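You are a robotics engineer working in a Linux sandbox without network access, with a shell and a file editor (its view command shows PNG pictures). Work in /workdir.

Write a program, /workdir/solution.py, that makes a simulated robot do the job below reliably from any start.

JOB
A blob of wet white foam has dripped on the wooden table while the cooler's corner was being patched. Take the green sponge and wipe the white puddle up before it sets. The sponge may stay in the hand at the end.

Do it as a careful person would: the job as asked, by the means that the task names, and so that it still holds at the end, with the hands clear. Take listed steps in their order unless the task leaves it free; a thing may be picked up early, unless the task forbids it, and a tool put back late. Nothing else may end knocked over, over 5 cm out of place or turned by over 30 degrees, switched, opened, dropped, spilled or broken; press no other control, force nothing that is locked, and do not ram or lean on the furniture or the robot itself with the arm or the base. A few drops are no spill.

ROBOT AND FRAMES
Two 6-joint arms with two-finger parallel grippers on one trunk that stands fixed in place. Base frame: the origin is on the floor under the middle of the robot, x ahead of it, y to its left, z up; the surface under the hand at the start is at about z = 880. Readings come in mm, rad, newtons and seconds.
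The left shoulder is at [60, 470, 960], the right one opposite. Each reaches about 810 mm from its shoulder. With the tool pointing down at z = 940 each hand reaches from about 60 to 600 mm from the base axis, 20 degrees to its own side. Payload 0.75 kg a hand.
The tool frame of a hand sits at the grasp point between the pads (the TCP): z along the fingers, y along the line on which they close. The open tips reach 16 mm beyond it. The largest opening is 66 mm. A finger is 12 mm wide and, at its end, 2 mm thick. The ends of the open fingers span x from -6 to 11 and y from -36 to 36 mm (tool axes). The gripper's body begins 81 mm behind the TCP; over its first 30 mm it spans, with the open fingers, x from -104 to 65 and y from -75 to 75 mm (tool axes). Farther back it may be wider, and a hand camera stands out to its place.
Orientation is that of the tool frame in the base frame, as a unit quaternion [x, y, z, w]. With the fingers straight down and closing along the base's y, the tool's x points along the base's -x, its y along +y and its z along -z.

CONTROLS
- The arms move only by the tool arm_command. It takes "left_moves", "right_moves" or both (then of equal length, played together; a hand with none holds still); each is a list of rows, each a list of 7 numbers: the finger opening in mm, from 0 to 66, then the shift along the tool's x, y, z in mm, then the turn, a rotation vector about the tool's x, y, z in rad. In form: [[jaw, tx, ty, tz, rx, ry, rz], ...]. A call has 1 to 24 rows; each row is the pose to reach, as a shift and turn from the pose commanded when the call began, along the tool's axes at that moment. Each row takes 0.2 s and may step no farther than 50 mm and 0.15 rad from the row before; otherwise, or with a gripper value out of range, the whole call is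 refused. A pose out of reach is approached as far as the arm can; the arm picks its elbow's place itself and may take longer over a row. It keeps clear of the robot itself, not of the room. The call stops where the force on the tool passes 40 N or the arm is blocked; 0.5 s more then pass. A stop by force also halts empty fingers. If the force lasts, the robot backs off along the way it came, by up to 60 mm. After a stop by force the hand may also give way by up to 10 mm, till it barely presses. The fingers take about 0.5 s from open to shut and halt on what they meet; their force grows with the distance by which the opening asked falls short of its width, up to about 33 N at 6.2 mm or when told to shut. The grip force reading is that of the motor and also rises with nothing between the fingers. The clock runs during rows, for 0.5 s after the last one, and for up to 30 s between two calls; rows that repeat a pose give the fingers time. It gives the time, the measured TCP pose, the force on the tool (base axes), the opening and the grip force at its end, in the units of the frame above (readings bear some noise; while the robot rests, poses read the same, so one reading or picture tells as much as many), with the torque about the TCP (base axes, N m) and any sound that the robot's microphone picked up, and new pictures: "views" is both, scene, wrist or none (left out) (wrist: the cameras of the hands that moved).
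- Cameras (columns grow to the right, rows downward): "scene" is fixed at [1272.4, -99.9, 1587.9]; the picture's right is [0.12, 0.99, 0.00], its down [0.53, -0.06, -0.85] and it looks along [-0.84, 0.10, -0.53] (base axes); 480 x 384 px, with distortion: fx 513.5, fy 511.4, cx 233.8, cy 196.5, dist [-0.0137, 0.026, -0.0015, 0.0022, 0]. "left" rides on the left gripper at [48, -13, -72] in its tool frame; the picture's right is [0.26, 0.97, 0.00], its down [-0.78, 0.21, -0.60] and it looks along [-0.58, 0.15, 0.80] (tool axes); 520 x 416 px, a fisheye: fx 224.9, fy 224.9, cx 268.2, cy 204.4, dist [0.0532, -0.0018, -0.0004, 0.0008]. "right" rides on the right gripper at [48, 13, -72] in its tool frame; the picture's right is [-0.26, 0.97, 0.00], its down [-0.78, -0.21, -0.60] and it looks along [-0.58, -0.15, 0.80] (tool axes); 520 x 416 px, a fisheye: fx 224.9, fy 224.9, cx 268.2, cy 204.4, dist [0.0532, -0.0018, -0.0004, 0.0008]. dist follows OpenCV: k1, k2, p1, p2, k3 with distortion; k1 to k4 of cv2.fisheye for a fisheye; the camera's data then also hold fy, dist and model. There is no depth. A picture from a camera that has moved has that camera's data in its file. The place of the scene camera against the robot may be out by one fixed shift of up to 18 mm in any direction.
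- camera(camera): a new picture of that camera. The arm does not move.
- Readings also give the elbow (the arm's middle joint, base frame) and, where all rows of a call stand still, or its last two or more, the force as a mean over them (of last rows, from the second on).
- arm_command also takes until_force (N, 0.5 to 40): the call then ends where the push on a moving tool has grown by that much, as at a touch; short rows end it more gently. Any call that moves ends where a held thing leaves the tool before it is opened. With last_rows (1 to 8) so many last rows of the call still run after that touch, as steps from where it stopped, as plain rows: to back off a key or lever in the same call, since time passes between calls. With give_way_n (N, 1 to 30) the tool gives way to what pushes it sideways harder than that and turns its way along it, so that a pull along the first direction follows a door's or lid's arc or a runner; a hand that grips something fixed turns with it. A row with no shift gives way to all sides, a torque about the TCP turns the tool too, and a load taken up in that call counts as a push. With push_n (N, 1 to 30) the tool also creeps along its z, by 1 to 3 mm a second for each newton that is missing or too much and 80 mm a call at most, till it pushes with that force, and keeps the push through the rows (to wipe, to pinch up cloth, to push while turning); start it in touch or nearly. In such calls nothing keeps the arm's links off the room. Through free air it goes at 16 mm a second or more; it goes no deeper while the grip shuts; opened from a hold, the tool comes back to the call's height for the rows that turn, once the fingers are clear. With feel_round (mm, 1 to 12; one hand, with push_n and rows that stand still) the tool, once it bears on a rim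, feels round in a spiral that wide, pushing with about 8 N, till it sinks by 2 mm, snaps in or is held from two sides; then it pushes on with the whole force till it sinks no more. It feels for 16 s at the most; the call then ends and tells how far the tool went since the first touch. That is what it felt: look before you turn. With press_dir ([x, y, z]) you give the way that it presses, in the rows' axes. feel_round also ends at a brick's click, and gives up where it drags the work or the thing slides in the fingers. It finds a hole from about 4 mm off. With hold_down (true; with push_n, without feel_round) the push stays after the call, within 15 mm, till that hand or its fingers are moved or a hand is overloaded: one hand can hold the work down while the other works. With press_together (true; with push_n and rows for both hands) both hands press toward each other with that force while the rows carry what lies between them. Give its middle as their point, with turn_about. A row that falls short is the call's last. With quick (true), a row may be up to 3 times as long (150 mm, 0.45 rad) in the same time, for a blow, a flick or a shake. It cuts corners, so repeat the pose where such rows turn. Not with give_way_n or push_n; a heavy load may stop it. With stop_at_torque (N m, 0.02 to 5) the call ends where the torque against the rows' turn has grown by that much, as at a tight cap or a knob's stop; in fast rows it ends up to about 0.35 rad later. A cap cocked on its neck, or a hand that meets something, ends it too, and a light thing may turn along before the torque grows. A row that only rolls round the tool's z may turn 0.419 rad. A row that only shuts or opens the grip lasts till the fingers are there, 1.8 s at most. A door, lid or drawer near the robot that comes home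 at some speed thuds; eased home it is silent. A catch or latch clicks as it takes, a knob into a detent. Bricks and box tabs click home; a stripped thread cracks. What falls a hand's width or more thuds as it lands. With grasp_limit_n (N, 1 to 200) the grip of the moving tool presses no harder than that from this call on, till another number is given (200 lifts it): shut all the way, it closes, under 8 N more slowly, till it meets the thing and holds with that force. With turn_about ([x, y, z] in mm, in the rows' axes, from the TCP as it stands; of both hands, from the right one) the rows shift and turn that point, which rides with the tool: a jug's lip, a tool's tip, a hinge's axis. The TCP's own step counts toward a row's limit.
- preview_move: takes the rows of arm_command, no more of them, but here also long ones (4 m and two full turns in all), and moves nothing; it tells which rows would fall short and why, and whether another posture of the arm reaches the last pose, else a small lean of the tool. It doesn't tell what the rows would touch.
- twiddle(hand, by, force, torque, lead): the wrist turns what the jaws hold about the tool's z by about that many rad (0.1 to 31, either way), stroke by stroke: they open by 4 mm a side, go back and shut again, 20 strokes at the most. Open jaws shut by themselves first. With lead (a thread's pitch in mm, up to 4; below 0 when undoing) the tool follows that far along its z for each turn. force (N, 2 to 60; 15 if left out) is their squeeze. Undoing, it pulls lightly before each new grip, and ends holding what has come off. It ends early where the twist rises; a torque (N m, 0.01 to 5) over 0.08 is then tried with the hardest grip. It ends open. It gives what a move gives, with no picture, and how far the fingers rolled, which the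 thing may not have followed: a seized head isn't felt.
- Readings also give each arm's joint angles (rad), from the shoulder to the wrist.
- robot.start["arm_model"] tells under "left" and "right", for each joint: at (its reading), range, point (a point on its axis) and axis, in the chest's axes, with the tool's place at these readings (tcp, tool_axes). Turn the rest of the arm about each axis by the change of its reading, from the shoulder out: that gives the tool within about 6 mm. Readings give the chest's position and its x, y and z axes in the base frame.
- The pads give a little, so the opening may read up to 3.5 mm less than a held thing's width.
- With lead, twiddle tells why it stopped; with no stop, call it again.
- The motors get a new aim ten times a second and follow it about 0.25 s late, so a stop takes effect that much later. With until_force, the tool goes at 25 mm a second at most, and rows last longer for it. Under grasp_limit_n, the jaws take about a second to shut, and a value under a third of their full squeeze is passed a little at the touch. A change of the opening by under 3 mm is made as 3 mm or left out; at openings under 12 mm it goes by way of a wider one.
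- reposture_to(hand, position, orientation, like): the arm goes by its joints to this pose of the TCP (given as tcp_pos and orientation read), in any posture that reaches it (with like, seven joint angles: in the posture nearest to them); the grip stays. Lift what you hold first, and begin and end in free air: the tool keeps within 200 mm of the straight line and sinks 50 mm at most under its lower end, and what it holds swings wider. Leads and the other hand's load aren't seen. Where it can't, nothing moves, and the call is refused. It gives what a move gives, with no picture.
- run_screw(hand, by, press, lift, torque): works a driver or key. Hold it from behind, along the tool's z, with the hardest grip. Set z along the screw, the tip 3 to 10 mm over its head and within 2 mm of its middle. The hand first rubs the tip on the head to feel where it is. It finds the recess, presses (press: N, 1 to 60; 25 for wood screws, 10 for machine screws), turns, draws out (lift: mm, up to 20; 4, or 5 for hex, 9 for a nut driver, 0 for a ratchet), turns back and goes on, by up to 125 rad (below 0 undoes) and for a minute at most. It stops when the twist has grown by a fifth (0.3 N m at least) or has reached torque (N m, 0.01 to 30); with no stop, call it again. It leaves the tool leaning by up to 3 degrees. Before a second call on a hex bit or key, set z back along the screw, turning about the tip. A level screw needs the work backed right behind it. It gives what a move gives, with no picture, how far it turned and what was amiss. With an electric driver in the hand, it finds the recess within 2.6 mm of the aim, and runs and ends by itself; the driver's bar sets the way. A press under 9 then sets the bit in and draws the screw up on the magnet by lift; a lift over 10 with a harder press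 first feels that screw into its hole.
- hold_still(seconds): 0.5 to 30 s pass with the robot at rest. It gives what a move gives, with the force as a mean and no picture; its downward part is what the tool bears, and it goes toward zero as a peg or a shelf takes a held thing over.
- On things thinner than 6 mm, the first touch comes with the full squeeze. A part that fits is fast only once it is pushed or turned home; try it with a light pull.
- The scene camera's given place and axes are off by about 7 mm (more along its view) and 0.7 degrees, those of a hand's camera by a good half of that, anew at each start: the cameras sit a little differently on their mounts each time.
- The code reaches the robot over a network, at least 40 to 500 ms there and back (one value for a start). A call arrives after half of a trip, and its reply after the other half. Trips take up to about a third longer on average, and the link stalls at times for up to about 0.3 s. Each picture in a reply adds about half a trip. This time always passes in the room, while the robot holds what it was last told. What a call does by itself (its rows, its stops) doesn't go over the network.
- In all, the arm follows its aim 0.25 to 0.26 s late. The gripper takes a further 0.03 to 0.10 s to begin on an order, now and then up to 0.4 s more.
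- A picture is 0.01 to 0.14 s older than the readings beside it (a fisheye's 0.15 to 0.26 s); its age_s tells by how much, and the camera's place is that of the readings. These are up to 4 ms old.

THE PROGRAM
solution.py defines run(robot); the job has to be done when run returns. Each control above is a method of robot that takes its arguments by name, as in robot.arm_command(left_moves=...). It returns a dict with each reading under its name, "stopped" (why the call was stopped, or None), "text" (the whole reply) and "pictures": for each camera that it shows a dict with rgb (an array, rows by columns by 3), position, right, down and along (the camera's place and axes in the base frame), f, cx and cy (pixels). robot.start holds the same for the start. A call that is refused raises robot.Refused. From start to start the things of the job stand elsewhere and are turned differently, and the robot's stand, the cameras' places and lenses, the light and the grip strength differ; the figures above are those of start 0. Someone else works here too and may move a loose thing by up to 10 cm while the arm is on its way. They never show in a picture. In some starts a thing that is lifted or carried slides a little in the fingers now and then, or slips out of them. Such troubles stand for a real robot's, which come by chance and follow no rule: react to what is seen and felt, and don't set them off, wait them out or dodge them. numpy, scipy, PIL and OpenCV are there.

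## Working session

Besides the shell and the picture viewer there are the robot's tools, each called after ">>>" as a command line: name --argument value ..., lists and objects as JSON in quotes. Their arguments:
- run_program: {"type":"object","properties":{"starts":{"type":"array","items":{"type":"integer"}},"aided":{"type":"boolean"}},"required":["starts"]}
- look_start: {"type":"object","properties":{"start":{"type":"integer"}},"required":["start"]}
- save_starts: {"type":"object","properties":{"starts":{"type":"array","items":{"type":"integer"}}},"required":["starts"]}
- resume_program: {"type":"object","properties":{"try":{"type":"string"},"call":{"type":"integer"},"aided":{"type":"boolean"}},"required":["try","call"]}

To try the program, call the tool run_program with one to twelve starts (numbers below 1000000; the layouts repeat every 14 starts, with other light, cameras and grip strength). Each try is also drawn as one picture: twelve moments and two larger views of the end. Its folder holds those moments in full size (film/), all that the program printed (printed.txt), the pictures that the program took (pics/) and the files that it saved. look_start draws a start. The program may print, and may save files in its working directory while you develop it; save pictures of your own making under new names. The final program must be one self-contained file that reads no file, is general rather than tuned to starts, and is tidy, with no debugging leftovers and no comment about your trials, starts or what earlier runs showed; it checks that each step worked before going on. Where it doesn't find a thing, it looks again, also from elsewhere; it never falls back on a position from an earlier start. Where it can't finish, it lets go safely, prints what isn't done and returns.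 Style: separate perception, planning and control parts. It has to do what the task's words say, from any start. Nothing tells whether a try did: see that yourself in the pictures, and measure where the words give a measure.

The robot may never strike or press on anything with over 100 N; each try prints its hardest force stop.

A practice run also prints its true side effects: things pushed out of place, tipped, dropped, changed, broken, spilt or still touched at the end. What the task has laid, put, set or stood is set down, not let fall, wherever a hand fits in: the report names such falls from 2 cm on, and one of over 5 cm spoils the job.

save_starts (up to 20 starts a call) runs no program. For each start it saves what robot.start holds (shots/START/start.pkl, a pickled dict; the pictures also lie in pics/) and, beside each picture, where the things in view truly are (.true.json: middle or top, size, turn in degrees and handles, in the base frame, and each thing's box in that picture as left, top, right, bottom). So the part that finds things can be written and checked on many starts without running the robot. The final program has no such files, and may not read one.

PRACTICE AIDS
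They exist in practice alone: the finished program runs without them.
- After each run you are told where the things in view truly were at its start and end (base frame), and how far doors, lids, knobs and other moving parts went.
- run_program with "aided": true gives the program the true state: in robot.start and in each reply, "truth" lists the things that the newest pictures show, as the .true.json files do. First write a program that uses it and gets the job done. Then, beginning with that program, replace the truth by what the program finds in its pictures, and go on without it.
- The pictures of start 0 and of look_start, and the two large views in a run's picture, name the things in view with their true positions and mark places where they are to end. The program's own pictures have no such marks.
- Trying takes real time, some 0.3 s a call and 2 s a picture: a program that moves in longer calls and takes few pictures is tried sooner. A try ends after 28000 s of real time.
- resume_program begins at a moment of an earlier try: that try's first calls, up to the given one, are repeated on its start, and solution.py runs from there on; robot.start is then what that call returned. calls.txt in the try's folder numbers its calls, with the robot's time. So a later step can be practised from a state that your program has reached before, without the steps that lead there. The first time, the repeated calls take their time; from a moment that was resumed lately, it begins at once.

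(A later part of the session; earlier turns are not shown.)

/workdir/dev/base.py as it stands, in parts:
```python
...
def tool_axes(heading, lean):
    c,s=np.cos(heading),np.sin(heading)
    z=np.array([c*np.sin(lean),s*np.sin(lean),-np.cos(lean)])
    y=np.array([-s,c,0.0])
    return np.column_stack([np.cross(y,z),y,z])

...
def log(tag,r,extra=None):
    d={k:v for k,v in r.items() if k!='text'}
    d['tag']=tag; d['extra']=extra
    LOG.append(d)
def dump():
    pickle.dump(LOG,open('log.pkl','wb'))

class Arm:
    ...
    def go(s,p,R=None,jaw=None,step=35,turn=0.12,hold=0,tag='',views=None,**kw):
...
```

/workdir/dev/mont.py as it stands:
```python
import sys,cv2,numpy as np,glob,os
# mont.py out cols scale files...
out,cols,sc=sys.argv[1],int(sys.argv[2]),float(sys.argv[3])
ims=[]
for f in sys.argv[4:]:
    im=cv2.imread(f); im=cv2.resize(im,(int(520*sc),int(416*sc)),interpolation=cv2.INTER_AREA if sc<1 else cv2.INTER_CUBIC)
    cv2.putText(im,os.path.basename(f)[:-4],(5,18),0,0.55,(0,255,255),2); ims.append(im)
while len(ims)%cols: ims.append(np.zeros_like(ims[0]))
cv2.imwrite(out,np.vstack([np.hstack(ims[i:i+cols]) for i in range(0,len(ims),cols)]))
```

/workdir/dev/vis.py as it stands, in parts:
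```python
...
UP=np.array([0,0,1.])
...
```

>>> resume_program --try "003_start4" --call 17 --aided true

```text
start 4: the program ran to its end; ended at 50 s after 13 calls; force stops 0; side effects: none; picture: runs/004_start4/film.png
truly, at the start (base frame, mm): sponge middle [401.0, 6.0, 896.0]; sanding block middle [650.0, -200.0, 895.0], turned -80.0 degrees
truly, at the end (base frame, mm): sponge middle [594.0, 185.0, 984.0]; cooler latch middle [705.0, 362.0, 944.0], turned to -0.0 degrees (shut 0.0, open 90.0); bench brush middle [758.0, 35.0, 903.0], turned -86.0 degrees; steel-belted cooler middle [881.0, 414.0, 1052.0], turned -74.0 degrees; cooler lid middle [883.0, 415.0, 895.0], turned to -0.0 degrees (shut 0.0, open 100.0); cotton rag middle [661.0, -450.0, 881.0], its own corners [[590.0, -350.0, 881.0], [577.0, -537.0, 882.0], [727.0, -542.0, 888.0], [737.0, -360.0, 883.0]], 95% lying open; sanding block middle [650.0, -200.0, 895.0], turned -80.0 degrees
truly, parts that move: cooler latch turns from 0 (shut) to 90 (open) degrees: -0 at the start, -0 to -0 on the way, -0 at the end; cooler lid turns from 0 (shut) to 100 (open) degrees: -0 at the start, -0 to -0 on the way, -0 at the end
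, -6.0, 898.0], [490.0, -64.0, 898.0]] 927.0 [3.2, -3.01, 6.2]
down t=37.0 cmd=[472.9  -0.7 895. ] err=[ 3.4 -3.7 19.4] rerr=[-2.  -1.4  0.1] F=[ 4.5 -3.4  6.2] open=37.6 gf=7.8 stop=None
       sponge [480.0, -12.0, 904.0] [[533.0, -18.0, 892.0], [472.0, 40.0, 892.0], [428.0, -7.0, 892.0], [490.0, -64.0, 893.0]] 922.0 [3.3, -3.47, 6.16]
down t=38.3 cmd=[472.9  -0.7 890. ] err=[ 3.5 -4.3 19.4] rerr=[-2.  -1.4  0.1] F=[ 3.1 -2.3  6.6] open=37.6 gf=7.2 stop=None
       sponge [480.0, -12.0, 900.0] [[533.0, -19.0, 887.0], [472.0, 39.0, 887.0], [428.0, -7.0, 888.0], [490.0, -65.0, 888.0]] 917.0 [3.28, -3.05, 5.68]
down t=39.5 cmd=[472.9  -0.7 885. ] err=[ 3.8 -4.4 20.9] rerr=[-2.2 -1.6  0.1] F=[ 1.4 -1.5  6.2] open=37.8 gf=8.3 stop=None
       sponge [480.0, -12.0, 897.0] [[533.0, -19.0, 884.0], [471.0, 39.0, 885.0], [428.0, -6.0, 885.0], [491.0, -65.0, 885.0]] 914.0 [3.02, -2.72, 6.68]
wipe t=41.7 cmd=[502.4  33.3 885. ] err=[ -5.8 -16.2  15.7] rerr=[-2.6 -1.4 -0.5] F=[ 12.5 -19.4   8.2] open=37.6 gf=9.3 stop=None
       sponge [499.0, 9.0, 896.0] [[552.0, 3.0, 909.0], [488.0, 60.0, 907.0], [447.0, 15.0, 884.0], [510.0, -44.0, 885.0]] 914.0 None
wipe t=43.4 cmd=[532.   67.2 885. ] err=[ -6.1 -17.6  15.6] rerr=[-2.9 -1.4 -0.5] F=[ 11.  -16.9   6.5] open=37.6 gf=9.8 stop=None
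       sponge [529.0, 42.0, 896.0] [[582.0, 35.0, 909.0], [518.0, 93.0, 907.0], [477.0, 48.0, 884.0], [540.0, -11.0, 885.0]] 914.0 None
wipe t=45.0 cmd=[561.5 101.2 885. ] err=[ -3.7 -11.7  16.4] rerr=[-2.5 -1.5 -0.2] F=[-15.9   6.7   1.1] open=37.4 gf=8.7 stop=None
       sponge [561.0, 82.0, 896.0] [[615.0, 76.0, 909.0], [550.0, 133.0, 908.0], [509.0, 88.0, 884.0], [572.0, 30.0, 885.0]] 913.0 None
wipe t=46.7 cmd=[591.  135.2 885. ] err=[-2.6 -9.6 17.8] rerr=[-2.3 -1.7 -0. ] F=[-21.9   9.5   1.8] open=37.2 gf=8.2 stop=None
       sponge [592.0, 119.0, 896.0] [[645.0, 112.0, 909.0], [581.0, 169.0, 896.0], [540.0, 124.0, 885.0], [603.0, 66.0, 885.0]] 913.0 None
up t=48.2 cmd=[591.  135.2 955. ] err=[ -1.3  -2.  -15.1] rerr=[-0.7  0.9 -0. ] F=[-1.7  0.5 -9. ] open=37.0 gf=8.2 stop=None
       sponge [594.0, 127.0, 930.0] [[647.0, 119.0, 941.0], [585.0, 179.0, 920.0], [542.0, 132.0, 920.0], [606.0, 75.0, 942.0]] 949.0 None
up t=49.8 cmd=[ 587.1  191.6 1005. ] err=[  2.2  -1.1 -10.4] rerr=[-1.3  0.1  0.3] F=[ 24.7 -11.7   2.9] open=37.0 gf=7.6 stop=None
       sponge [594.0, 185.0, 984.0] [[647.0, 177.0, 996.0], [585.0, 236.0, 974.0], [542.0, 189.0, 974.0], [604.0, 132.0, 971.0]] 1003.0 None
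```

```bash
cd /workdir; head -9 runs/004_start4/printed.txt | cut -c1-200; cd runs/004_start4/pics; ls *.png | tr '\n' ' '; python3 ../../../dev/mont.py /workdir/pics/m.png 4 0.75 $(ls *_scene.png | tail -6 | head -6) $(ls *_left.png | tail -6)
```

```text
over t=31.1 cmd=[472.9  -0.7 945. ] err=[ 0.8 -0.5 14.4] rerr=[-1.8 -1.1  0.2] F=[-15.8  20.1  -4.7] open=37.6 gf=7.8 stop=None
       sponge [478.0, -9.0, 949.0] [[530.0, -15.0, 937.0], [469.0, 43.0, 937.0], [426.0, -3.0, 938.0], [488.0, -61.0, 937.0]] 967.0 None
down t=33.0 cmd=[472.9  -0.7 915. ] err=[ 2.8 -3.2 19.6] rerr=[-2.  -1.4  0.1] F=[ 2.6 -2.1  6.1] open=37.6 gf=8.1 stop=None
       sponge [480.0, -11.0, 925.0] [[533.0, -18.0, 912.0], [471.0, 40.0, 912.0], [428.0, -6.0, 913.0], [490.0, -64.0, 913.0]] 942.0 [3.3, -3.56, 6.36]
down t=34.2 cmd=[472.9  -0.7 905. ] err=[ 3.2 -3.9 19.2] rerr=[-2.2 -1.5  0.1] F=[ 2.8 -3.8  6.6] open=37.6 gf=7.7 stop=None
       sponge [480.0, -12.0, 915.0] [[533.0, -18.0, 902.0], [472.0, 40.0, 902.0], [428.0, -7.0, 903.0], [490.0, -64.0, 903.0]] 932.0 [2.97, -3.5, 6.03]
down t=35.7 cmd=[472.9  -0.7 900. ] err=[ 2.8 -3.4 19.8] rerr=[-2.2 -1.5  0.1] F=[ 3.2 -2.8  5.7] open=37.6 gf=7.4 stop=None
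       sponge [480.0, -11.0, 910.0] [[533.0, -18.0, 898.0], [471.0, 40.0, 898.0], [428.0, -6.0, 898.0], [490.0, -64.0, 898.0]] 927.0 [3.2, -3.01, 6.2]
down t=37.0 cmd=[472.9  -0.7 895. ] err=[ 3.4 -3.7 19.4] rerr=[-2.  -1.4  0.1] F=[ 4.5 -3.4  6.2] open=37.6 gf=7.8 stop=None
022_left.png 022_scene.png 023_left.png 023_scene.png 025_left.png 025_scene.png 029_left.png 029_scene.png 030_left.png 030_scene.png 031_left.png 031_scene.png 032_left.png 032_scene.png 033_left.png 033_scene.png 034_left.png 034_scene.png 035_left.png 035_scene.png 
```

View /workdir/pics/m.png

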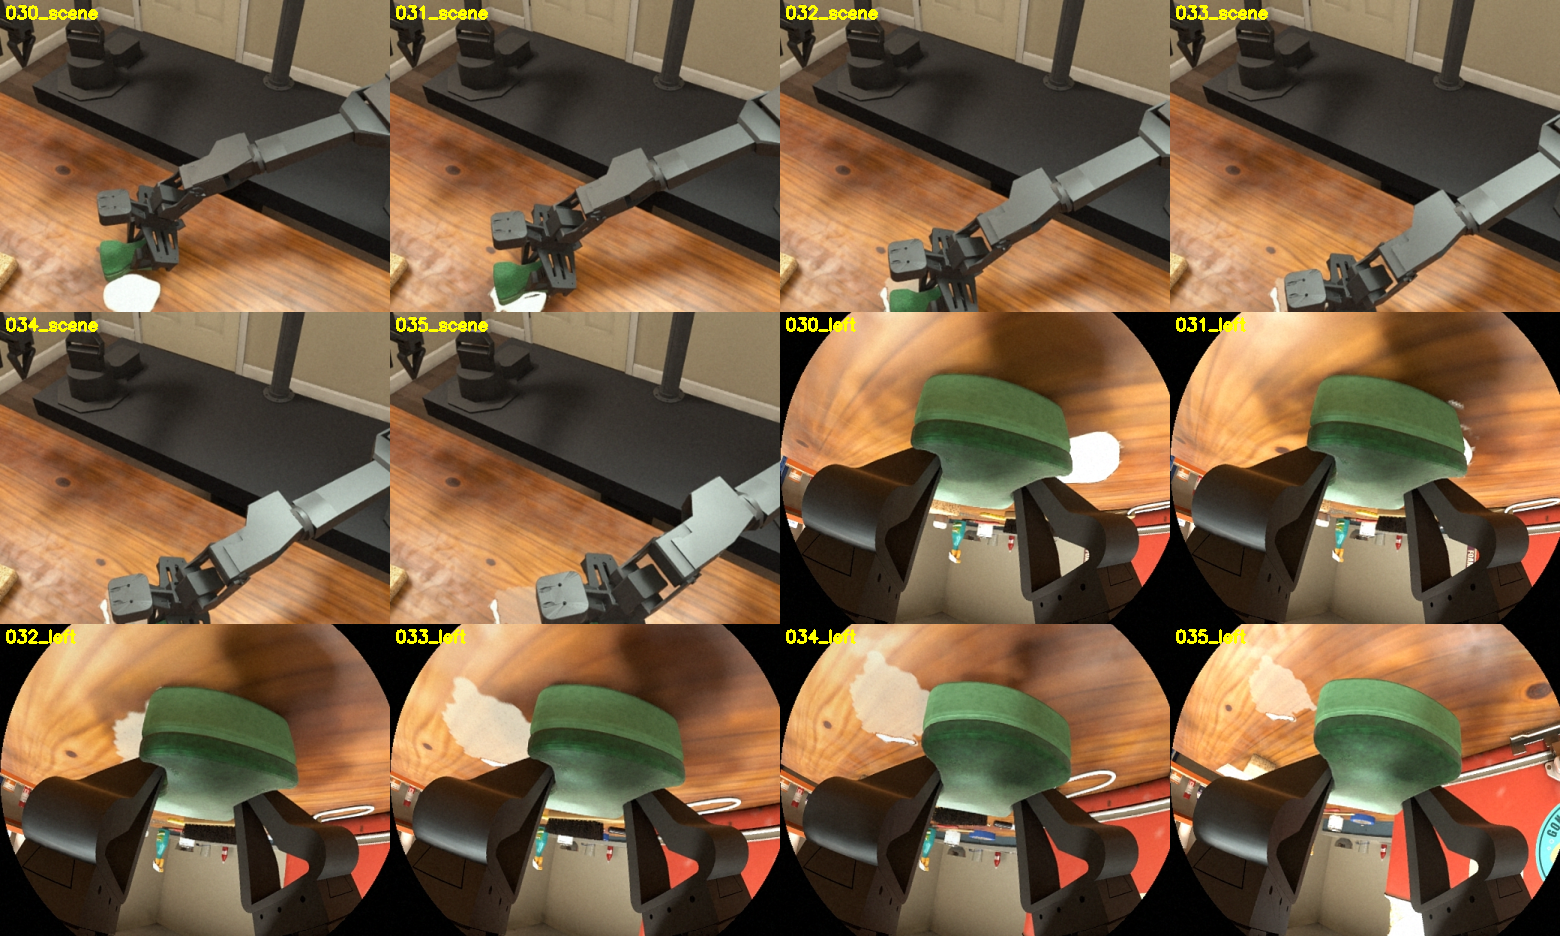

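```bash
cd /workdir; tail -2 runs/004_start4/calls.txt; cat > dev/e4.py <<'EOF'
def run(robot):
  try: run2(robot)
  finally: dump()
def run2(robot):
    np.set_printoptions(precision=1,suppress=True)
    log('start',robot.start)
    L=Arm(robot,'left'); L.p=np.array([587.1,191.6,1005]); L.jaw=35
    E=Rot.from_rotvec(np.radians([0.5,-2.9,0])).as_matrix()
    h=np.radians(-41); R=E.T@tool_axes(h,np.radians(30)); L.R=R
    u=np.array([np.cos(h),np.sin(h),0]); v=np.array([-np.sin(h),np.cos(h),0])
    c=np.array([545,55,0.])
    def T(r):
        s=r['truth'][0]; print('      ',s['name'],s['centre'],[k[2] for k in s['corners']],s['top_z'])
    for i,(z,a) in enumerate(((880,0),(880,0),(872,0),(872,10),(864,10))):
        L.go(c+a*u+80*v+[0,0,930],tag='over')
        r=L.go(c+a*u+80*v+[0,0,z],tag='down',step=15); T(r)
        r=L.go(c+a*u-10*v+[0,0,z],tag='wipe',step=15); T(r)
        r=L.go(c+a*u-100*v+[0,0,z],tag='wipe',step=15); T(r)
        r=L.go(c-20*u-130*v+[0,0,975],tag='up',views='both',hold=1); T(r)
EOF
cat dev/base.py dev/vis.py dev/e4.py > solution.py
```

```text
29 48.2 s arm_command
30 49.8 s arm_command
```

>>> resume_program --try "004_start4" --call 30 --aided true

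```text
start 4: the program ran to its end; ended at 96 s after 25 calls; force stops 0; side effects: none; picture: runs/005_start4/film.png
truly, at the start (base frame, mm): sponge middle [401.0, 6.0, 896.0]; sanding block middle [650.0, -200.0, 895.0], turned -80.0 degrees
truly, at the end (base frame, mm): sponge middle [450.0, -37.0, 949.0]; crumb of old foam middle [675.0, 40.0, 883.0], turned 30.0 degrees; sanding block middle [650.0, -200.0, 895.0], turned -80.0 degrees; bench brush middle [758.0, 35.0, 903.0], turned -86.0 degrees; hanging loop middle [734.0, 187.0, 883.0]; cotton rag middle [661.0, -450.0, 881.0], its own corners [[590.0, -350.0, 881.0], [577.0, -537.0, 882.0], [727.0, -542.0, 888.0], [737.0, -360.0, 883.0]], 95% lying open; plastic spreader middle [864.0, -138.0, 884.0], turned 28.0 degrees
truly, parts that move: cooler latch turns from 0 (shut) to 90 (open) degrees: -0 at the start, -0 to -0 on the way, -0 at the end; cooler lid turns from 0 (shut) to 100 (open) degrees: -0 at the start, -0 to -0 on the way, -0 at the end; drain end carrying handle turns from 0 (shut) to 168 (open) degrees: -0 at the start, -0 to -0 on the way, -0 at the end
gf=8.5 stop=None
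       sponge [607.0, 105.0, 896.0] [909.0, 884.0, 884.0, 883.0] 912.0
wipe t=73.4 cmd=[538.4  47.5 872. ] err=[22.8 10.9 26.7] rerr=[-2.  -3.2  1.2] F=[16.1 -1.2 10.6] open=38.2 gf=10.6 stop=None
       sponge [566.0, 53.0, 896.0] [885.0, 884.0, 906.0, 909.0] 914.0
wipe t=75.3 cmd=[479.4 -20.5 872. ] err=[15.   3.8 27.6] rerr=[-2.2 -2.5  0.7] F=[-12.3  21.1   3.9] open=37.4 gf=8.7 stop=None
       sponge [499.0, -23.0, 896.0] [885.0, 884.0, 907.0, 909.0] 913.0
up t=76.9 cmd=[444.6 -30.  975. ] err=[  0.6   0.2 -15.6] rerr=[0.5 0.2 0.1] F=[-0.2  1.7 -9.2] open=37.0 gf=7.6 stop=None
       sponge [449.0, -37.0, 949.0] [960.0, 939.0, 939.0, 960.0] 968.0
over t=79.2 cmd=[605.  108.8 930. ] err=[ 0.1 -2.2 13.4] rerr=[-1.6 -1.2  0.2] F=[-24.4  16.9  -5.1] open=36.9 gf=7.8 stop=None
down t=80.7 cmd=[605.  108.8 872. ] err=[ 4.2 -5.  29.8] rerr=[-2.5 -2.3  0.2] F=[ 3.5 -3.7 11.6] open=37.4 gf=9.0 stop=None
       sponge [614.0, 98.0, 896.0] [909.0, 884.0, 884.0, 883.0] 912.0
wipe t=82.7 cmd=[546.   40.9 872. ] err=[23.  12.3 26.5] rerr=[-2.  -3.2  1.4] F=[20.5 -4.7 11.1] open=38.2 gf=9.9 stop=None
       sponge [575.0, 48.0, 896.0] [885.0, 884.0, 906.0, 909.0] 914.0
wipe t=84.6 cmd=[486.9 -27.  872. ] err=[14.6  4.7 27.7] rerr=[-2.2 -2.5  0.7] F=[-13.4  22.5   4.7] open=37.4 gf=8.9 stop=None
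       sponge [507.0, -28.0, 896.0] [884.0, 884.0, 895.0, 909.0] 913.0
up t=86.3 cmd=[444.6 -30.  975. ] err=[  1.3   0.6 -14.7] rerr=[0.5 0.2 0.1] F=[-0.3  0.8 -9.1] open=36.9 gf=8.1 stop=None
       sponge [450.0, -37.0, 950.0] [961.0, 940.0, 940.0, 961.0] 969.0
over t=88.6 cmd=[605.  108.8 930. ] err=[ 0.2 -1.7 12.9] rerr=[-1.6 -1.2  0.2] F=[-26.6  15.7  -5.4] open=36.9 gf=7.5 stop=None
down t=90.3 cmd=[605.  108.8 864. ] err=[ 6.6 -5.6 35.3] rerr=[-2.8 -2.7  0.3] F=[ 2.6 -1.3 13.6] open=37.6 gf=9.2 stop=None
       sponge [615.0, 98.0, 896.0] [909.0, 883.0, 884.0, 883.0] 912.0
wipe t=92.4 cmd=[546.   40.9 864. ] err=[26.8 13.3 33.6] rerr=[-2.2 -4.   1.5] F=[18.2 -1.6 12.3] open=38.4 gf=10.5 stop=None
       sponge [578.0, 49.0, 896.0] [885.0, 883.0, 905.0, 909.0] 914.0
wipe t=94.3 cmd=[486.9 -27.  864. ] err=[21.9  7.6 34.5] rerr=[-2.6 -3.5  1.1] F=[-10.3  23.1   8.1] open=37.8 gf=9.8 stop=None
       sponge [514.0, -25.0, 896.0] [885.0, 884.0, 906.0, 909.0] 914.0
up t=96.0 cmd=[444.6 -30.  975. ] err=[  1.5   1.  -15.4] rerr=[0.5 0.3 0. ] F=[ 1.1 -0.7 -8.6] open=36.9 gf=7.9 stop=None
       sponge [450.0, -37.0, 949.0] [960.0, 940.0, 939.0, 960.0] 968.0
```

```bash
cd /workdir; head -17 runs/005_start4/printed.txt | cut -c1-140; cd runs/005_start4/pics; ls *.png | tr '\n' ' '; python3 ../../../dev/mont.py /workdir/pics/m.png 3 1 $(ls *_left.png | tail -5) $(ls *_scene.png | tail -1)
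```

```text
over t=51.4 cmd=[597.5 115.4 930. ] err=[-1.4  0.5 11.6] rerr=[-1.7 -0.8  0.1] F=[-21.4  13.6  -2.8] open=37.0 gf=7.9 stop=None
down t=52.9 cmd=[597.5 115.4 880. ] err=[ 4.9 -3.3 23.9] rerr=[-2.4 -2.1  0.4] F=[ 5.3 -3.1  8.8] open=37.2 gf=8.0 stop=None
       sponge [607.0, 106.0, 896.0] [909.0, 885.0, 885.0, 884.0] 913.0
wipe t=55.0 cmd=[538.4  47.5 880. ] err=[18.5  9.2 19.3] rerr=[-1.8 -2.8  1.1] F=[21.8 -9.1 10.4] open=37.8 gf=9.4 stop=None
       sponge [562.0, 51.0, 896.0] [885.0, 884.0, 906.0, 909.0] 913.0
wipe t=56.9 cmd=[479.4 -20.5 880. ] err=[ 8.4  2.1 22. ] rerr=[-2.  -2.1  0.5] F=[-14.3  21.1   1.6] open=37.2 gf=8.5 stop=None
       sponge [492.0, -25.0, 896.0] [884.0, 884.0, 896.0, 909.0] 913.0
up t=58.4 cmd=[444.6 -30.  975. ] err=[ -0.7  -0.2 -15. ] rerr=[ 0.5 -0.   0.1] F=[-0.4  1.4 -9.4] open=37.0 gf=7.3 stop=None
       sponge [447.0, -38.0, 950.0] [961.0, 940.0, 939.0, 961.0] 968.0
over t=60.7 cmd=[597.5 115.4 930. ] err=[-1.1 -1.8 12.7] rerr=[-1.7 -1.3  0.3] F=[-22.9  15.   -4.9] open=36.9 gf=7.8 stop=None
down t=62.2 cmd=[597.5 115.4 880. ] err=[ 3.6 -5.1 24.5] rerr=[-2.4 -1.9  0.1] F=[ 2.8 -3.1  9. ] open=37.2 gf=8.2 stop=None
       sponge [605.0, 104.0, 897.0] [909.0, 885.0, 885.0, 884.0] 913.0
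wipe t=64.2 cmd=[538.4  47.5 880. ] err=[18.1  9.1 19.4] rerr=[-1.8 -2.5  1.1] F=[22.7 -9.7  9.4] open=37.8 gf=9.3 stop=None
       sponge [562.0, 51.0, 896.0] [885.0, 884.0, 907.0, 909.0] 913.0
wipe t=66.1 cmd=[479.4 -20.5 880. ] err=[ 8.7  0.8 22.2] rerr=[-2.  -2.   0.5] F=[-14.4  20.8   1.6] open=37.2 gf=8.2 stop=None
       sponge [493.0, -26.0, 896.0] [884.0, 884.0, 896.0, 909.0] 913.0
up t=67.6 cmd=[444.6 -30.  975. ] err=[  2.1   0.8 -12.5] rerr=[0.4 0.2 0.2] F=[-0.1  2.4 -9.7] open=37.0 gf=7.9 stop=None
040_left.png 040_scene.png 046_left.png 046_scene.png 052_left.png 052_scene.png 058_left.png 058_scene.png 064_left.png 064_scene.png 070_left.png 070_scene.png 
```

View /workdir/pics/m.png

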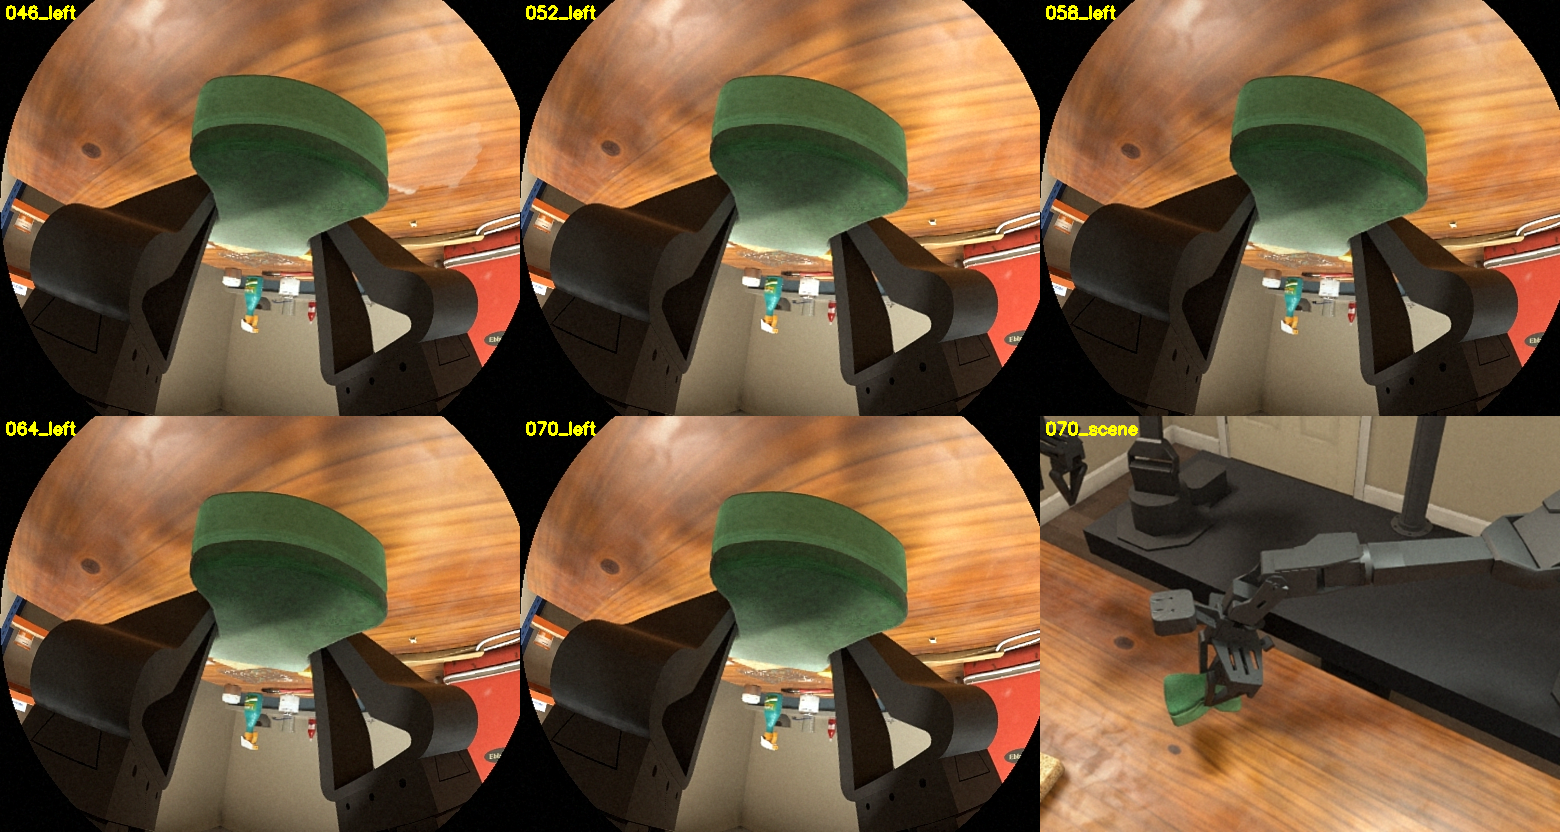

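```bash
cd /workdir; cat > dev/e5.py <<'EOF'
def run(robot):
  try: run2(robot)
  finally: dump()
def run2(robot):
    np.set_printoptions(precision=1,suppress=True)
    log('start',robot.start)
    sp=[t for t in robot.start['truth'] if t['name']=='sponge'][0]
    c=np.array(sp['centre'])
    A={s:Arm(robot,s) for s in ('left','right')}
    for side,sg,other in (('left',1,'right'),('right',-1,'left')):
        A[other].go([300,-sg*430,1080],tool_axes(0,0),tag='park')
        L=A[side]; az=np.arctan2(c[1]-470*sg,c[0]-60)
        for dh,lean,back,up,lat in ((0,30,60,100,0),(0,42,90,80,0),(0,10,30,100,0),(50,35,70,90,0),(50,10,0,100,-60),(-50,35,70,90,0),(-75,40,90,80,0),(0,35,70,90,70),(0,35,150,160,0)):
            h=az+np.radians(dh); u=np.array([np.cos(h),np.sin(h),0]); v=np.array([-np.sin(h),np.cos(h),0])
            L.go(c-back*u+lat*v+up*UP,tool_axes(h,np.radians(lean)),tag='look_'+side,views='wrist',hold=1,turn=0.14)
EOF
cat dev/base.py dev/vis.py dev/e5.py > solution.py
```

```text
(no output)
```

>>> run_program --starts '[4,7,9,22]' --aided true

```text
start 4: the program ran to its end; ended at 45 s after 20 calls; force stops 0; side effects: sponge was laid on the spill, not wiped over it; picture: runs/006_start4/film.png
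truly, at the start (base frame, mm): sponge middle [401.0, 6.0, 896.0]; sanding block middle [650.0, -200.0, 895.0], turned -80.0 degrees
truly, at the end (base frame, mm): sponge middle [401.0, 6.0, 896.0]; sanding block middle [650.0, -200.0, 895.0], turned -80.0 degrees
 ] err=[-0.8 -0.3  8.3] rerr=[-0.5 -0.4 -0.1] F=[ 0.7 -3.3  6.4] open=65.9 gf=0.1 stop=None
look_left t=6.2 cmd=[347.7  78.5 976. ] err=[  0.5  -1.7 -10.1] rerr=[ 1.2  0.8 -0.3] F=[  8.9 -14.8  -0.6] open=65.9 gf=0.1 stop=None
look_left t=8.0 cmd=[383.2  30.2 996. ] err=[-0.7  0.2  2.6] rerr=[-0.3 -0.4  0. ] F=[-15.5  19.1  -8.6] open=65.9 gf=0.1 stop=None
look_left t=10.4 cmd=[331.1  10.5 986. ] err=[ 0.9 -1.4  0.7] rerr=[-0.3 -0.2  0.1] F=[ 2.9 -6.3  2.8] open=65.9 gf=0.0 stop=None
look_left t=11.8 cmd=[397.1 -53.9 996. ] err=[-21.7  19.6  -0.8] rerr=[-0.4 -8.1 -0.2] F=[-11.1  18.8  -5.8] open=65.9 gf=0.0 stop=None
look_left t=15.4 cmd=[417.6  74.  986. ] err=[-19.4  19.9  -9.5] rerr=[ 0.1 -7.  -0.2] F=[ 1.8 -2.1 -3.2] open=65.9 gf=0.1 stop=None
look_left t=17.2 cmd=[457.3  76.3 976. ] err=[-19.6  20.3   5.7] rerr=[-0.3 -8.1  0.1] F=[-20.5  11.6  -5. ] open=65.9 gf=0.0 stop=None
look_left t=20.2 cmd=[416.  103.9 986. ] err=[-18.4  19.7 -11.6] rerr=[ 0.5 -6.6  0. ] F=[ 13.7 -11.5  -0.4] open=65.9 gf=0.1 stop=None
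look_left t=21.9 cmd=[ 312.2  126.9 1056. ] err=[-26.4  19.5 -21.1] rerr=[ 0.1 -7.5 -0. ] F=[  9.7 -11.9   1.2] open=65.9 gf=0.1 stop=None
park t=24.7 cmd=[ 300.  430. 1080.] err=[-35.1  19.9 -23.2] rerr=[-1.1 -8.1 -0.2] F=[-6.6 -0.1 -9.4] open=65.9 gf=0.0 stop=None
look_right t=28.0 cmd=[366.1 -42.8 996. ] err=[-0.9 -3.9  2.7] rerr=[-0.1 -0.  -0.2] F=[ -8.2 -11.2  -1.6] open=65.9 gf=0.1 stop=None
look_right t=29.4 cmd=[348.6 -67.2 976. ] err=[ 1.3 -0.  -9.7] rerr=[-1.3  1.  -0.2] F=[10.3 12.9 -1.5] open=65.9 gf=0.1 stop=None
look_right t=31.3 cmd=[383.5 -18.4 996. ] err=[-1.4 -0.   3.2] rerr=[ 0.4 -0.2 -0.3] F=[-15.  -19.8  -7.5] open=65.9 gf=0.2 stop=None
look_right t=33.7 cmd=[418.4 -61.8 986. ] err=[ 0.6  1.4 -3.5] rerr=[-0.4  0.1 -0. ] F=[ 1.9  4.8 -1.1] open=65.9 gf=0.2 stop=None
look_right t=35.1 cmd=[459.1  20.9 996. ] err=[-13.6 -32.3  -0.2] rerr=[ 9.3  2.2 -0.3] F=[ -9.5 -10.5  -2.6] open=65.9 gf=0.1 stop=None
look_right t=38.7 cmd=[331.2   0.7 986. ] err=[-15.3 -31.2  -9.9] rerr=[8.  2.5 0.1] F=[ 2.   1.2 -3.5] open=65.9 gf=0.0 stop=None
look_right t=40.5 cmd=[316.8  37.7 976. ] err=[-16.2 -31.6   7.2] rerr=[9.2 2.1 0.4] F=[ -3.4 -20.3  -4.4] open=65.9 gf=0.0 stop=None
look_right t=43.5 cmd=[303.3 -10.1 986. ] err=[-17.5 -29.7 -12.4] rerr=[ 7.4  2.7 -0. ] F=[ 6.  15.  -0.3] open=65.9 gf=0.0 stop=None
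look_right t=45.3 cmd=[ 313.6 -115.9 1056. ] err=[-13.4 -38.6 -23.9] rerr=[ 8.7  2.3 -0.2] F=[ 7.7 11.4 -0.2] open=65.9 gf=0.2 stop=None

start 7: the program ran to its end; ended at 43 s after 20 calls; force stops 0; side effects: sponge was laid on the spill, not wiped over it; picture: runs/006_start7/film.png
truly, at the start (base frame, mm): sponge middle [300.0, -11.0, 896.0]; crumb of old foam middle [625.0, 90.0, 883.0], turned 30.0 degrees; cooler latch middle [655.0, 412.0, 944.0], turned to -0.0 degrees (shut 0.0, open 90.0); sanding block middle [600.0, -150.0, 895.0], turned -80.0 degrees; hanging loop middle [684.0, 237.0, 883.0]; bench brush middle [708.0, 85.0, 903.0], turned -86.0 degrees
truly, at the end (base frame, mm): sponge middle [300.0, -11.0, 896.0]; cooler latch middle [655.0, 412.0, 944.0], turned to -0.0 degrees (shut 0.0, open 90.0); sanding block middle [600.0, -150.0, 895.0], turned -80.0 degrees
truly, parts that move: cooler latch turns from 0 (shut) to 90 (open) degrees: -0 at the start, -0 to -0 on the way, -0 at the end
0.1 stop=None
look_left t=5.1 cmd=[273.2  42.7 996. ] err=[0.4 0.4 5.3] rerr=[-0.1 -0.7  0.5] F=[ 1.2 -2.6  6.8] open=66.1 gf=0.1 stop=None
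look_left t=6.3 cmd=[259.8  69.5 976. ] err=[ 0.6 -1.5 -7.8] rerr=[1.5 0.2 0.1] F=[  7.2 -13.8   0.1] open=66.1 gf=0.0 stop=None
look_left t=7.8 cmd=[286.6  15.8 996. ] err=[0.9 2.3 2.6] rerr=[ 0.  -0.4  0. ] F=[-8.9 18.  -7.3] open=66.1 gf=0.1 stop=None
look_left t=10.0 cmd=[231.9   5.3 986. ] err=[ 0.6 -0.5  0.4] rerr=[-0.1 -0.3 -0. ] F=[ 1.5 -2.1  1.9] open=66.1 gf=0.1 stop=None
look_left t=11.6 cmd=[286.  -69.3 996. ] err=[-4.3  4.4  0.2] rerr=[-0.1 -2.1 -0. ] F=[ 0.  -1.5  3.5] open=66.1 gf=0.0 stop=None
look_left t=15.0 cmd=[327.9  53.2 986. ] err=[-2.9  5.5 -4.1] rerr=[ 0.2 -1.8  0. ] F=[ 0.2 -3.5 -0.8] open=66.1 gf=0.1 stop=None
look_left t=16.6 cmd=[367.4  48.7 976. ] err=[-3.6  4.7  2. ] rerr=[ 0.  -1.9  0.1] F=[-17.4  13.8  -3.6] open=66.1 gf=0.0 stop=None
look_left t=19.3 cmd=[331.4  82.9 986. ] err=[-1.8  5.  -9.3] rerr=[ 0.8 -1.1 -0. ] F=[ 11.5 -11.9   0.4] open=66.1 gf=0.1 stop=None
look_left t=20.9 cmd=[ 233.   123.2 1056. ] err=[-3.1  2.1 -8.3] rerr=[ 0.2 -2.   0. ] F=[  7.2 -11.5   2.7] open=66.1 gf=0.1 stop=None
park t=23.7 cmd=[ 300.  430. 1080.] err=[-9.5  3.7 -4.3] rerr=[-1.4 -2.1 -0. ] F=[-8.5  0.7 -8.9] open=66.1 gf=0.1 stop=None
look_right t=26.6 cmd=[272.2 -64.2 996. ] err=[-2.  -3.5  2.4] rerr=[-0.3 -0.1 -0.4] F=[ -5.  -11.3  -1.1] open=66.1 gf=0.0 stop=None
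look_right t=27.8 cmd=[258.3 -90.8 976. ] err=[-0.7  1.4 -5.8] rerr=[-0.9  0.4  0.1] F=[ 5.7 11.8 -1.1] open=66.1 gf=0.0 stop=None
look_right t=29.4 cmd=[286.1 -37.6 996. ] err=[-1.5 -0.7  2.7] rerr=[ 0.4 -0.2  0. ] F=[ -7.6 -13.7  -6.1] open=66.1 gf=0.1 stop=None
look_right t=31.6 cmd=[326.7 -75.7 986. ] err=[0.4 0.3 5. ] rerr=[ 0.6 -0.6 -0.2] F=[1.8 3.  2.9] open=66.1 gf=0.1 stop=None
look_right t=33.2 cmd=[355.5  11.9 996. ] err=[ 1.1 -1.4  2.8] rerr=[ 0.2 -0.1  0.3] F=[-14.9 -23.5  -9.8] open=66.1 gf=0.0 stop=None
look_right t=36.5 cmd=[231.6 -26.  986. ] err=[-0.  -0.2 -1.5] rerr=[-0.3 -0.   0. ] F=[ 1.3 -4.  -2.5] open=66.1 gf=0.1 stop=None
look_right t=38.1 cmd=[212.2   8.6 976. ] err=[-0.3 -1.1  2.1] rerr=[ 0.1 -0.   0.3] F=[ -0.1 -20.   -3.3] open=66.1 gf=0.0 stop=None
look_right t=40.9 cmd=[205.5 -40.6 986. ] err=[-1.   1.  -7.4] rerr=[-0.9  0.2  0. ] F=[ 1.6 14.9  0.6] open=66.1 gf=0.0 stop=None
look_right t=42.5 cmd=[ 230.5 -143.9 1056. ] err=[ 0.1  3.  -1.8] rerr=[-0.1  0.1  0. ] F=[ 4.7 11.5  2.4] open=66.1 gf=0.0 stop=None

start 9: the program ran to its end; ended at 45 s after 20 calls; force stops 0; side effects: sponge was laid on the spill, not wiped over it; picture: runs/006_start9/film.png
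truly, at the start (base frame, mm): sponge middle [365.0, -42.0, 896.0]; sanding block middle [650.0, -200.0, 895.0], turned -80.0 degrees
truly, at the end (base frame, mm): sponge middle [365.0, -42.0, 896.0]; sanding block middle [650.0, -200.0, 895.0], turned -80.0 degrees
96. ] err=[0.8 1.6 7.4] rerr=[-0.4 -0.4  0.5] F=[-0.7  0.9  5.8] open=66.0 gf=0.0 stop=None
look_left t=6.6 cmd=[318.9  35.3 976. ] err=[  1.5  -0.2 -10.8] rerr=[1.4 0.7 0. ] F=[  9.  -13.9  -0.1] open=66.0 gf=0.0 stop=None
look_left t=8.3 cmd=[349.6 -16.2 996. ] err=[-0.1  1.6  2.6] rerr=[-0.  -0.5  0.1] F=[-13.4  22.6  -7.7] open=66.0 gf=0.0 stop=None
look_left t=10.6 cmd=[295.9 -30.8 986. ] err=[ 0.9 -0.  -2.7] rerr=[ 0.7 -0.1 -0.2] F=[ 1.  1. -1.] open=66.0 gf=0.1 stop=None
look_left t=12.2 cmd=[ 355.4 -101.2  996. ] err=[-27.3  31.1  -1. ] rerr=[ -2.1 -11.5  -0. ] F=[-2.3  3.9  2.3] open=66.0 gf=0.0 stop=None
look_left t=15.7 cmd=[388.   24.1 986. ] err=[-25.   30.4 -11. ] rerr=[ -0.9 -10.1  -0. ] F=[ 6.8 -7.4 -1. ] open=66.0 gf=0.0 stop=None
look_left t=17.4 cmd=[427.8  22.5 976. ] err=[-25.4  31.6   8. ] rerr=[ -1.7 -11.2   0.1] F=[-16.9  12.8  -4. ] open=66.0 gf=0.1 stop=None
look_left t=20.3 cmd=[389.3  54.  986. ] err=[-23.4  32.1 -12.9] rerr=[ -0.6 -10.   -0.1] F=[ 10.5 -12.8  -1.1] open=66.0 gf=0.1 stop=None
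look_left t=22.0 cmd=[ 288.2   86.9 1056. ] err=[-34.6  32.6 -28. ] rerr=[ -1.1 -10.9  -0.2] F=[  7.9 -12.1   0.1] open=66.0 gf=0.1 stop=None
park t=24.7 cmd=[ 300.  430. 1080.] err=[-42.9  31.9 -34.8] rerr=[ -2.5 -11.4  -0.3] F=[-6.4 -0.1 -8.5] open=66.0 gf=0.2 stop=None
look_right t=27.7 cmd=[330.2 -90.9 996. ] err=[-1.4 -4.1  2.5] rerr=[ 0.1  0.2 -0.3] F=[ -7.9 -11.2  -1.5] open=66.0 gf=0.0 stop=None
look_right t=29.1 cmd=[ 312.8 -115.3  976. ] err=[ 0.8  1.  -6.1] rerr=[-0.7  0.9 -0.1] F=[10.3 12.5 -0.2] open=66.0 gf=0.1 stop=None
look_right t=30.8 cmd=[347.6 -66.4 996. ] err=[-0.6 -2.3  3.5] rerr=[ 0.6 -0.3 -0.2] F=[-11.4 -15.8  -7. ] open=66.0 gf=0.0 stop=None
look_right t=33.0 cmd=[ 382.6 -109.8  986. ] err=[0.2 0.8 3.5] rerr=[ 0.8 -0.4 -0.1] F=[3.7 4.1 3. ] open=66.0 gf=0.1 stop=None
look_right t=34.8 cmd=[423.1 -27.  996. ] err=[ 0.8 -1.1  4.3] rerr=[0.4 0.4 0.1] F=[-20.2 -22.6  -8.3] open=66.0 gf=0.2 stop=None
look_right t=38.3 cmd=[295.2 -47.5 986. ] err=[ 1.2 -0.4 -3. ] rerr=[-0.2  0.2 -0. ] F=[ 1.7 -0.8 -1.8] open=66.0 gf=0.1 stop=None
look_right t=40.0 cmd=[280.7 -10.5 976. ] err=[ 0.2 -1.7  2. ] rerr=[ 0.2 -0.1  0.1] F=[ -3.5 -21.4  -4.2] open=66.0 gf=0.0 stop=None
look_right t=42.9 cmd=[267.4 -58.4 986. ] err=[-0.6  1.7 -8. ] rerr=[-1.2  0.3 -0. ] F=[ 4.3 12.3 -1.5] open=66.0 gf=0.1 stop=None
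look_right t=44.6 cmd=[ 277.9 -164.2 1056. ] err=[ 0.1  1.5 -2.2] rerr=[-0.3  0.1  0.1] F=[ 6.3 11.7  1.9] open=66.0 gf=0.0 stop=None

start 22: the program ran to its end; ended at 44 s after 20 calls; force stops 0; side effects: sponge was laid on the spill, not wiped over it; picture: runs/006_start22/film.png
truly, at the start (base frame, mm): sponge middle [369.0, -49.0, 896.0]; sanding block middle [650.0, -250.0, 895.0], turned -80.0 degrees
truly, at the end (base frame, mm): sponge middle [369.0, -49.0, 896.0]; sanding block middle [650.0, -250.0, 895.0], turned -80.0 degrees
truly, parts that move: cooler latch turns from 0 (shut) to 90 (open) degrees: -0 at the start, -0 to -0 on the way, -0 at the end
.1  8.7] rerr=[-0.7 -0.4  0. ] F=[ 1.5 -2.9  7.1] open=66.0 gf=0.2 stop=None
look_left t=6.2 cmd=[323.   28.3 976. ] err=[  1.2  -1.  -10. ] rerr=[1.1 0.7 0.1] F=[  8.4 -15.1   0.2] open=66.0 gf=0.1 stop=None
look_left t=7.9 cmd=[353.7 -23.2 996. ] err=[1.4 2.4 2.2] rerr=[-0.3 -0.1  0.1] F=[-15.1  26.2  -9.4] open=66.0 gf=0.0 stop=None
look_left t=10.2 cmd=[299.9 -37.8 986. ] err=[ 1.  -2.  -4.4] rerr=[ 0.2 -0.2  0. ] F=[  3.7 -11.7   2.3] open=66.0 gf=0.0 stop=None
look_left t=11.5 cmd=[ 359.4 -108.2  996. ] err=[-32.1  34.3  -4. ] rerr=[ -1.8 -12.5   0. ] F=[ 0.1 -3.3  2.5] open=66.0 gf=0.1 stop=None
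look_left t=15.0 cmd=[392.1  17.1 986. ] err=[-28.2  37.1 -11.5] rerr=[ -1.2 -11.5  -0.2] F=[-1.7 -0.3 -5.8] open=66.0 gf=0.1 stop=None
look_left t=16.7 cmd=[431.8  15.5 976. ] err=[-28.3  37.3   9.3] rerr=[ -2.3 -12.4   0.2] F=[-18.4  14.   -5.8] open=66.0 gf=0.0 stop=None
look_left t=19.5 cmd=[393.3  47.  986. ] err=[-27.5  35.8 -11.6] rerr=[ -1.2 -11.5   0. ] F=[ 11.1 -12.5  -0.5] open=66.0 gf=0.0 stop=None
look_left t=21.2 cmd=[ 292.3   79.9 1056. ] err=[-39.9  30.8 -32.3] rerr=[ -1.7 -12.4   0.1] F=[  5.8 -12.7   0.7] open=66.0 gf=0.1 stop=None
park t=24.1 cmd=[ 300.  430. 1080.] err=[-48.1  37.3 -43.3] rerr=[ -3.1 -12.7   0. ] F=[ -6.8  -2.6 -10. ] open=66.0 gf=0.1 stop=None
look_right t=26.9 cmd=[333.5 -97.4 996. ] err=[ 0.3 -3.4  0.4] rerr=[ 0.1  0.1 -0. ] F=[ -7.  -10.7  -1.3] open=66.0 gf=0.0 stop=None
look_right t=28.2 cmd=[ 315.7 -121.6  976. ] err=[ 1.   0.5 -7.9] rerr=[-1.1  0.4 -0.3] F=[10.5 11.3 -0.8] open=66.0 gf=0.1 stop=None
look_right t=30.1 cmd=[351.2 -73.2 996. ] err=[-1.4  0.8  2.9] rerr=[ 0.3 -0.4  0.3] F=[-11.2 -14.4  -5.9] open=66.0 gf=0.0 stop=None
look_right t=32.4 cmd=[ 385.6 -117.   986. ] err=[-0.4  0.5  1.2] rerr=[ 0.1 -0.5  0. ] F=[-3.5 -0.6 -0.2] open=66.0 gf=0.0 stop=None
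look_right t=34.1 cmd=[427.3 -34.8 996. ] err=[-0.3  1.   4.1] rerr=[ 0.5 -0.2  0. ] F=[-20.2 -21.4  -8.9] open=66.0 gf=0.1 stop=None
look_right t=37.5 cmd=[299.1 -53.5 986. ] err=[-0.2  0.9 -1.5] rerr=[-0.2 -0.3  0.1] F=[ 3.9  6.1 -0.4] open=66.0 gf=0.1 stop=None
look_right t=39.2 cmd=[285.1 -16.3 976. ] err=[-0.4  0.4  4. ] rerr=[-0.1 -0.2  0.3] F=[ -3.7 -20.7  -3.3] open=66.0 gf=0.1 stop=None
look_right t=42.2 cmd=[271.2 -64.  986. ] err=[-1.1  1.  -9.3] rerr=[-1.4  0.1  0.1] F=[ 5.3 16.1  0.1] open=66.0 gf=0.1 stop=None
look_right t=43.9 cmd=[ 280.2 -169.9 1056. ] err=[-0.5  4.8 -1.6] rerr=[-0.3  0.1  0.1] F=[ 7.1 12.9  1.4] open=66.0 gf=0.1 stop=None
```

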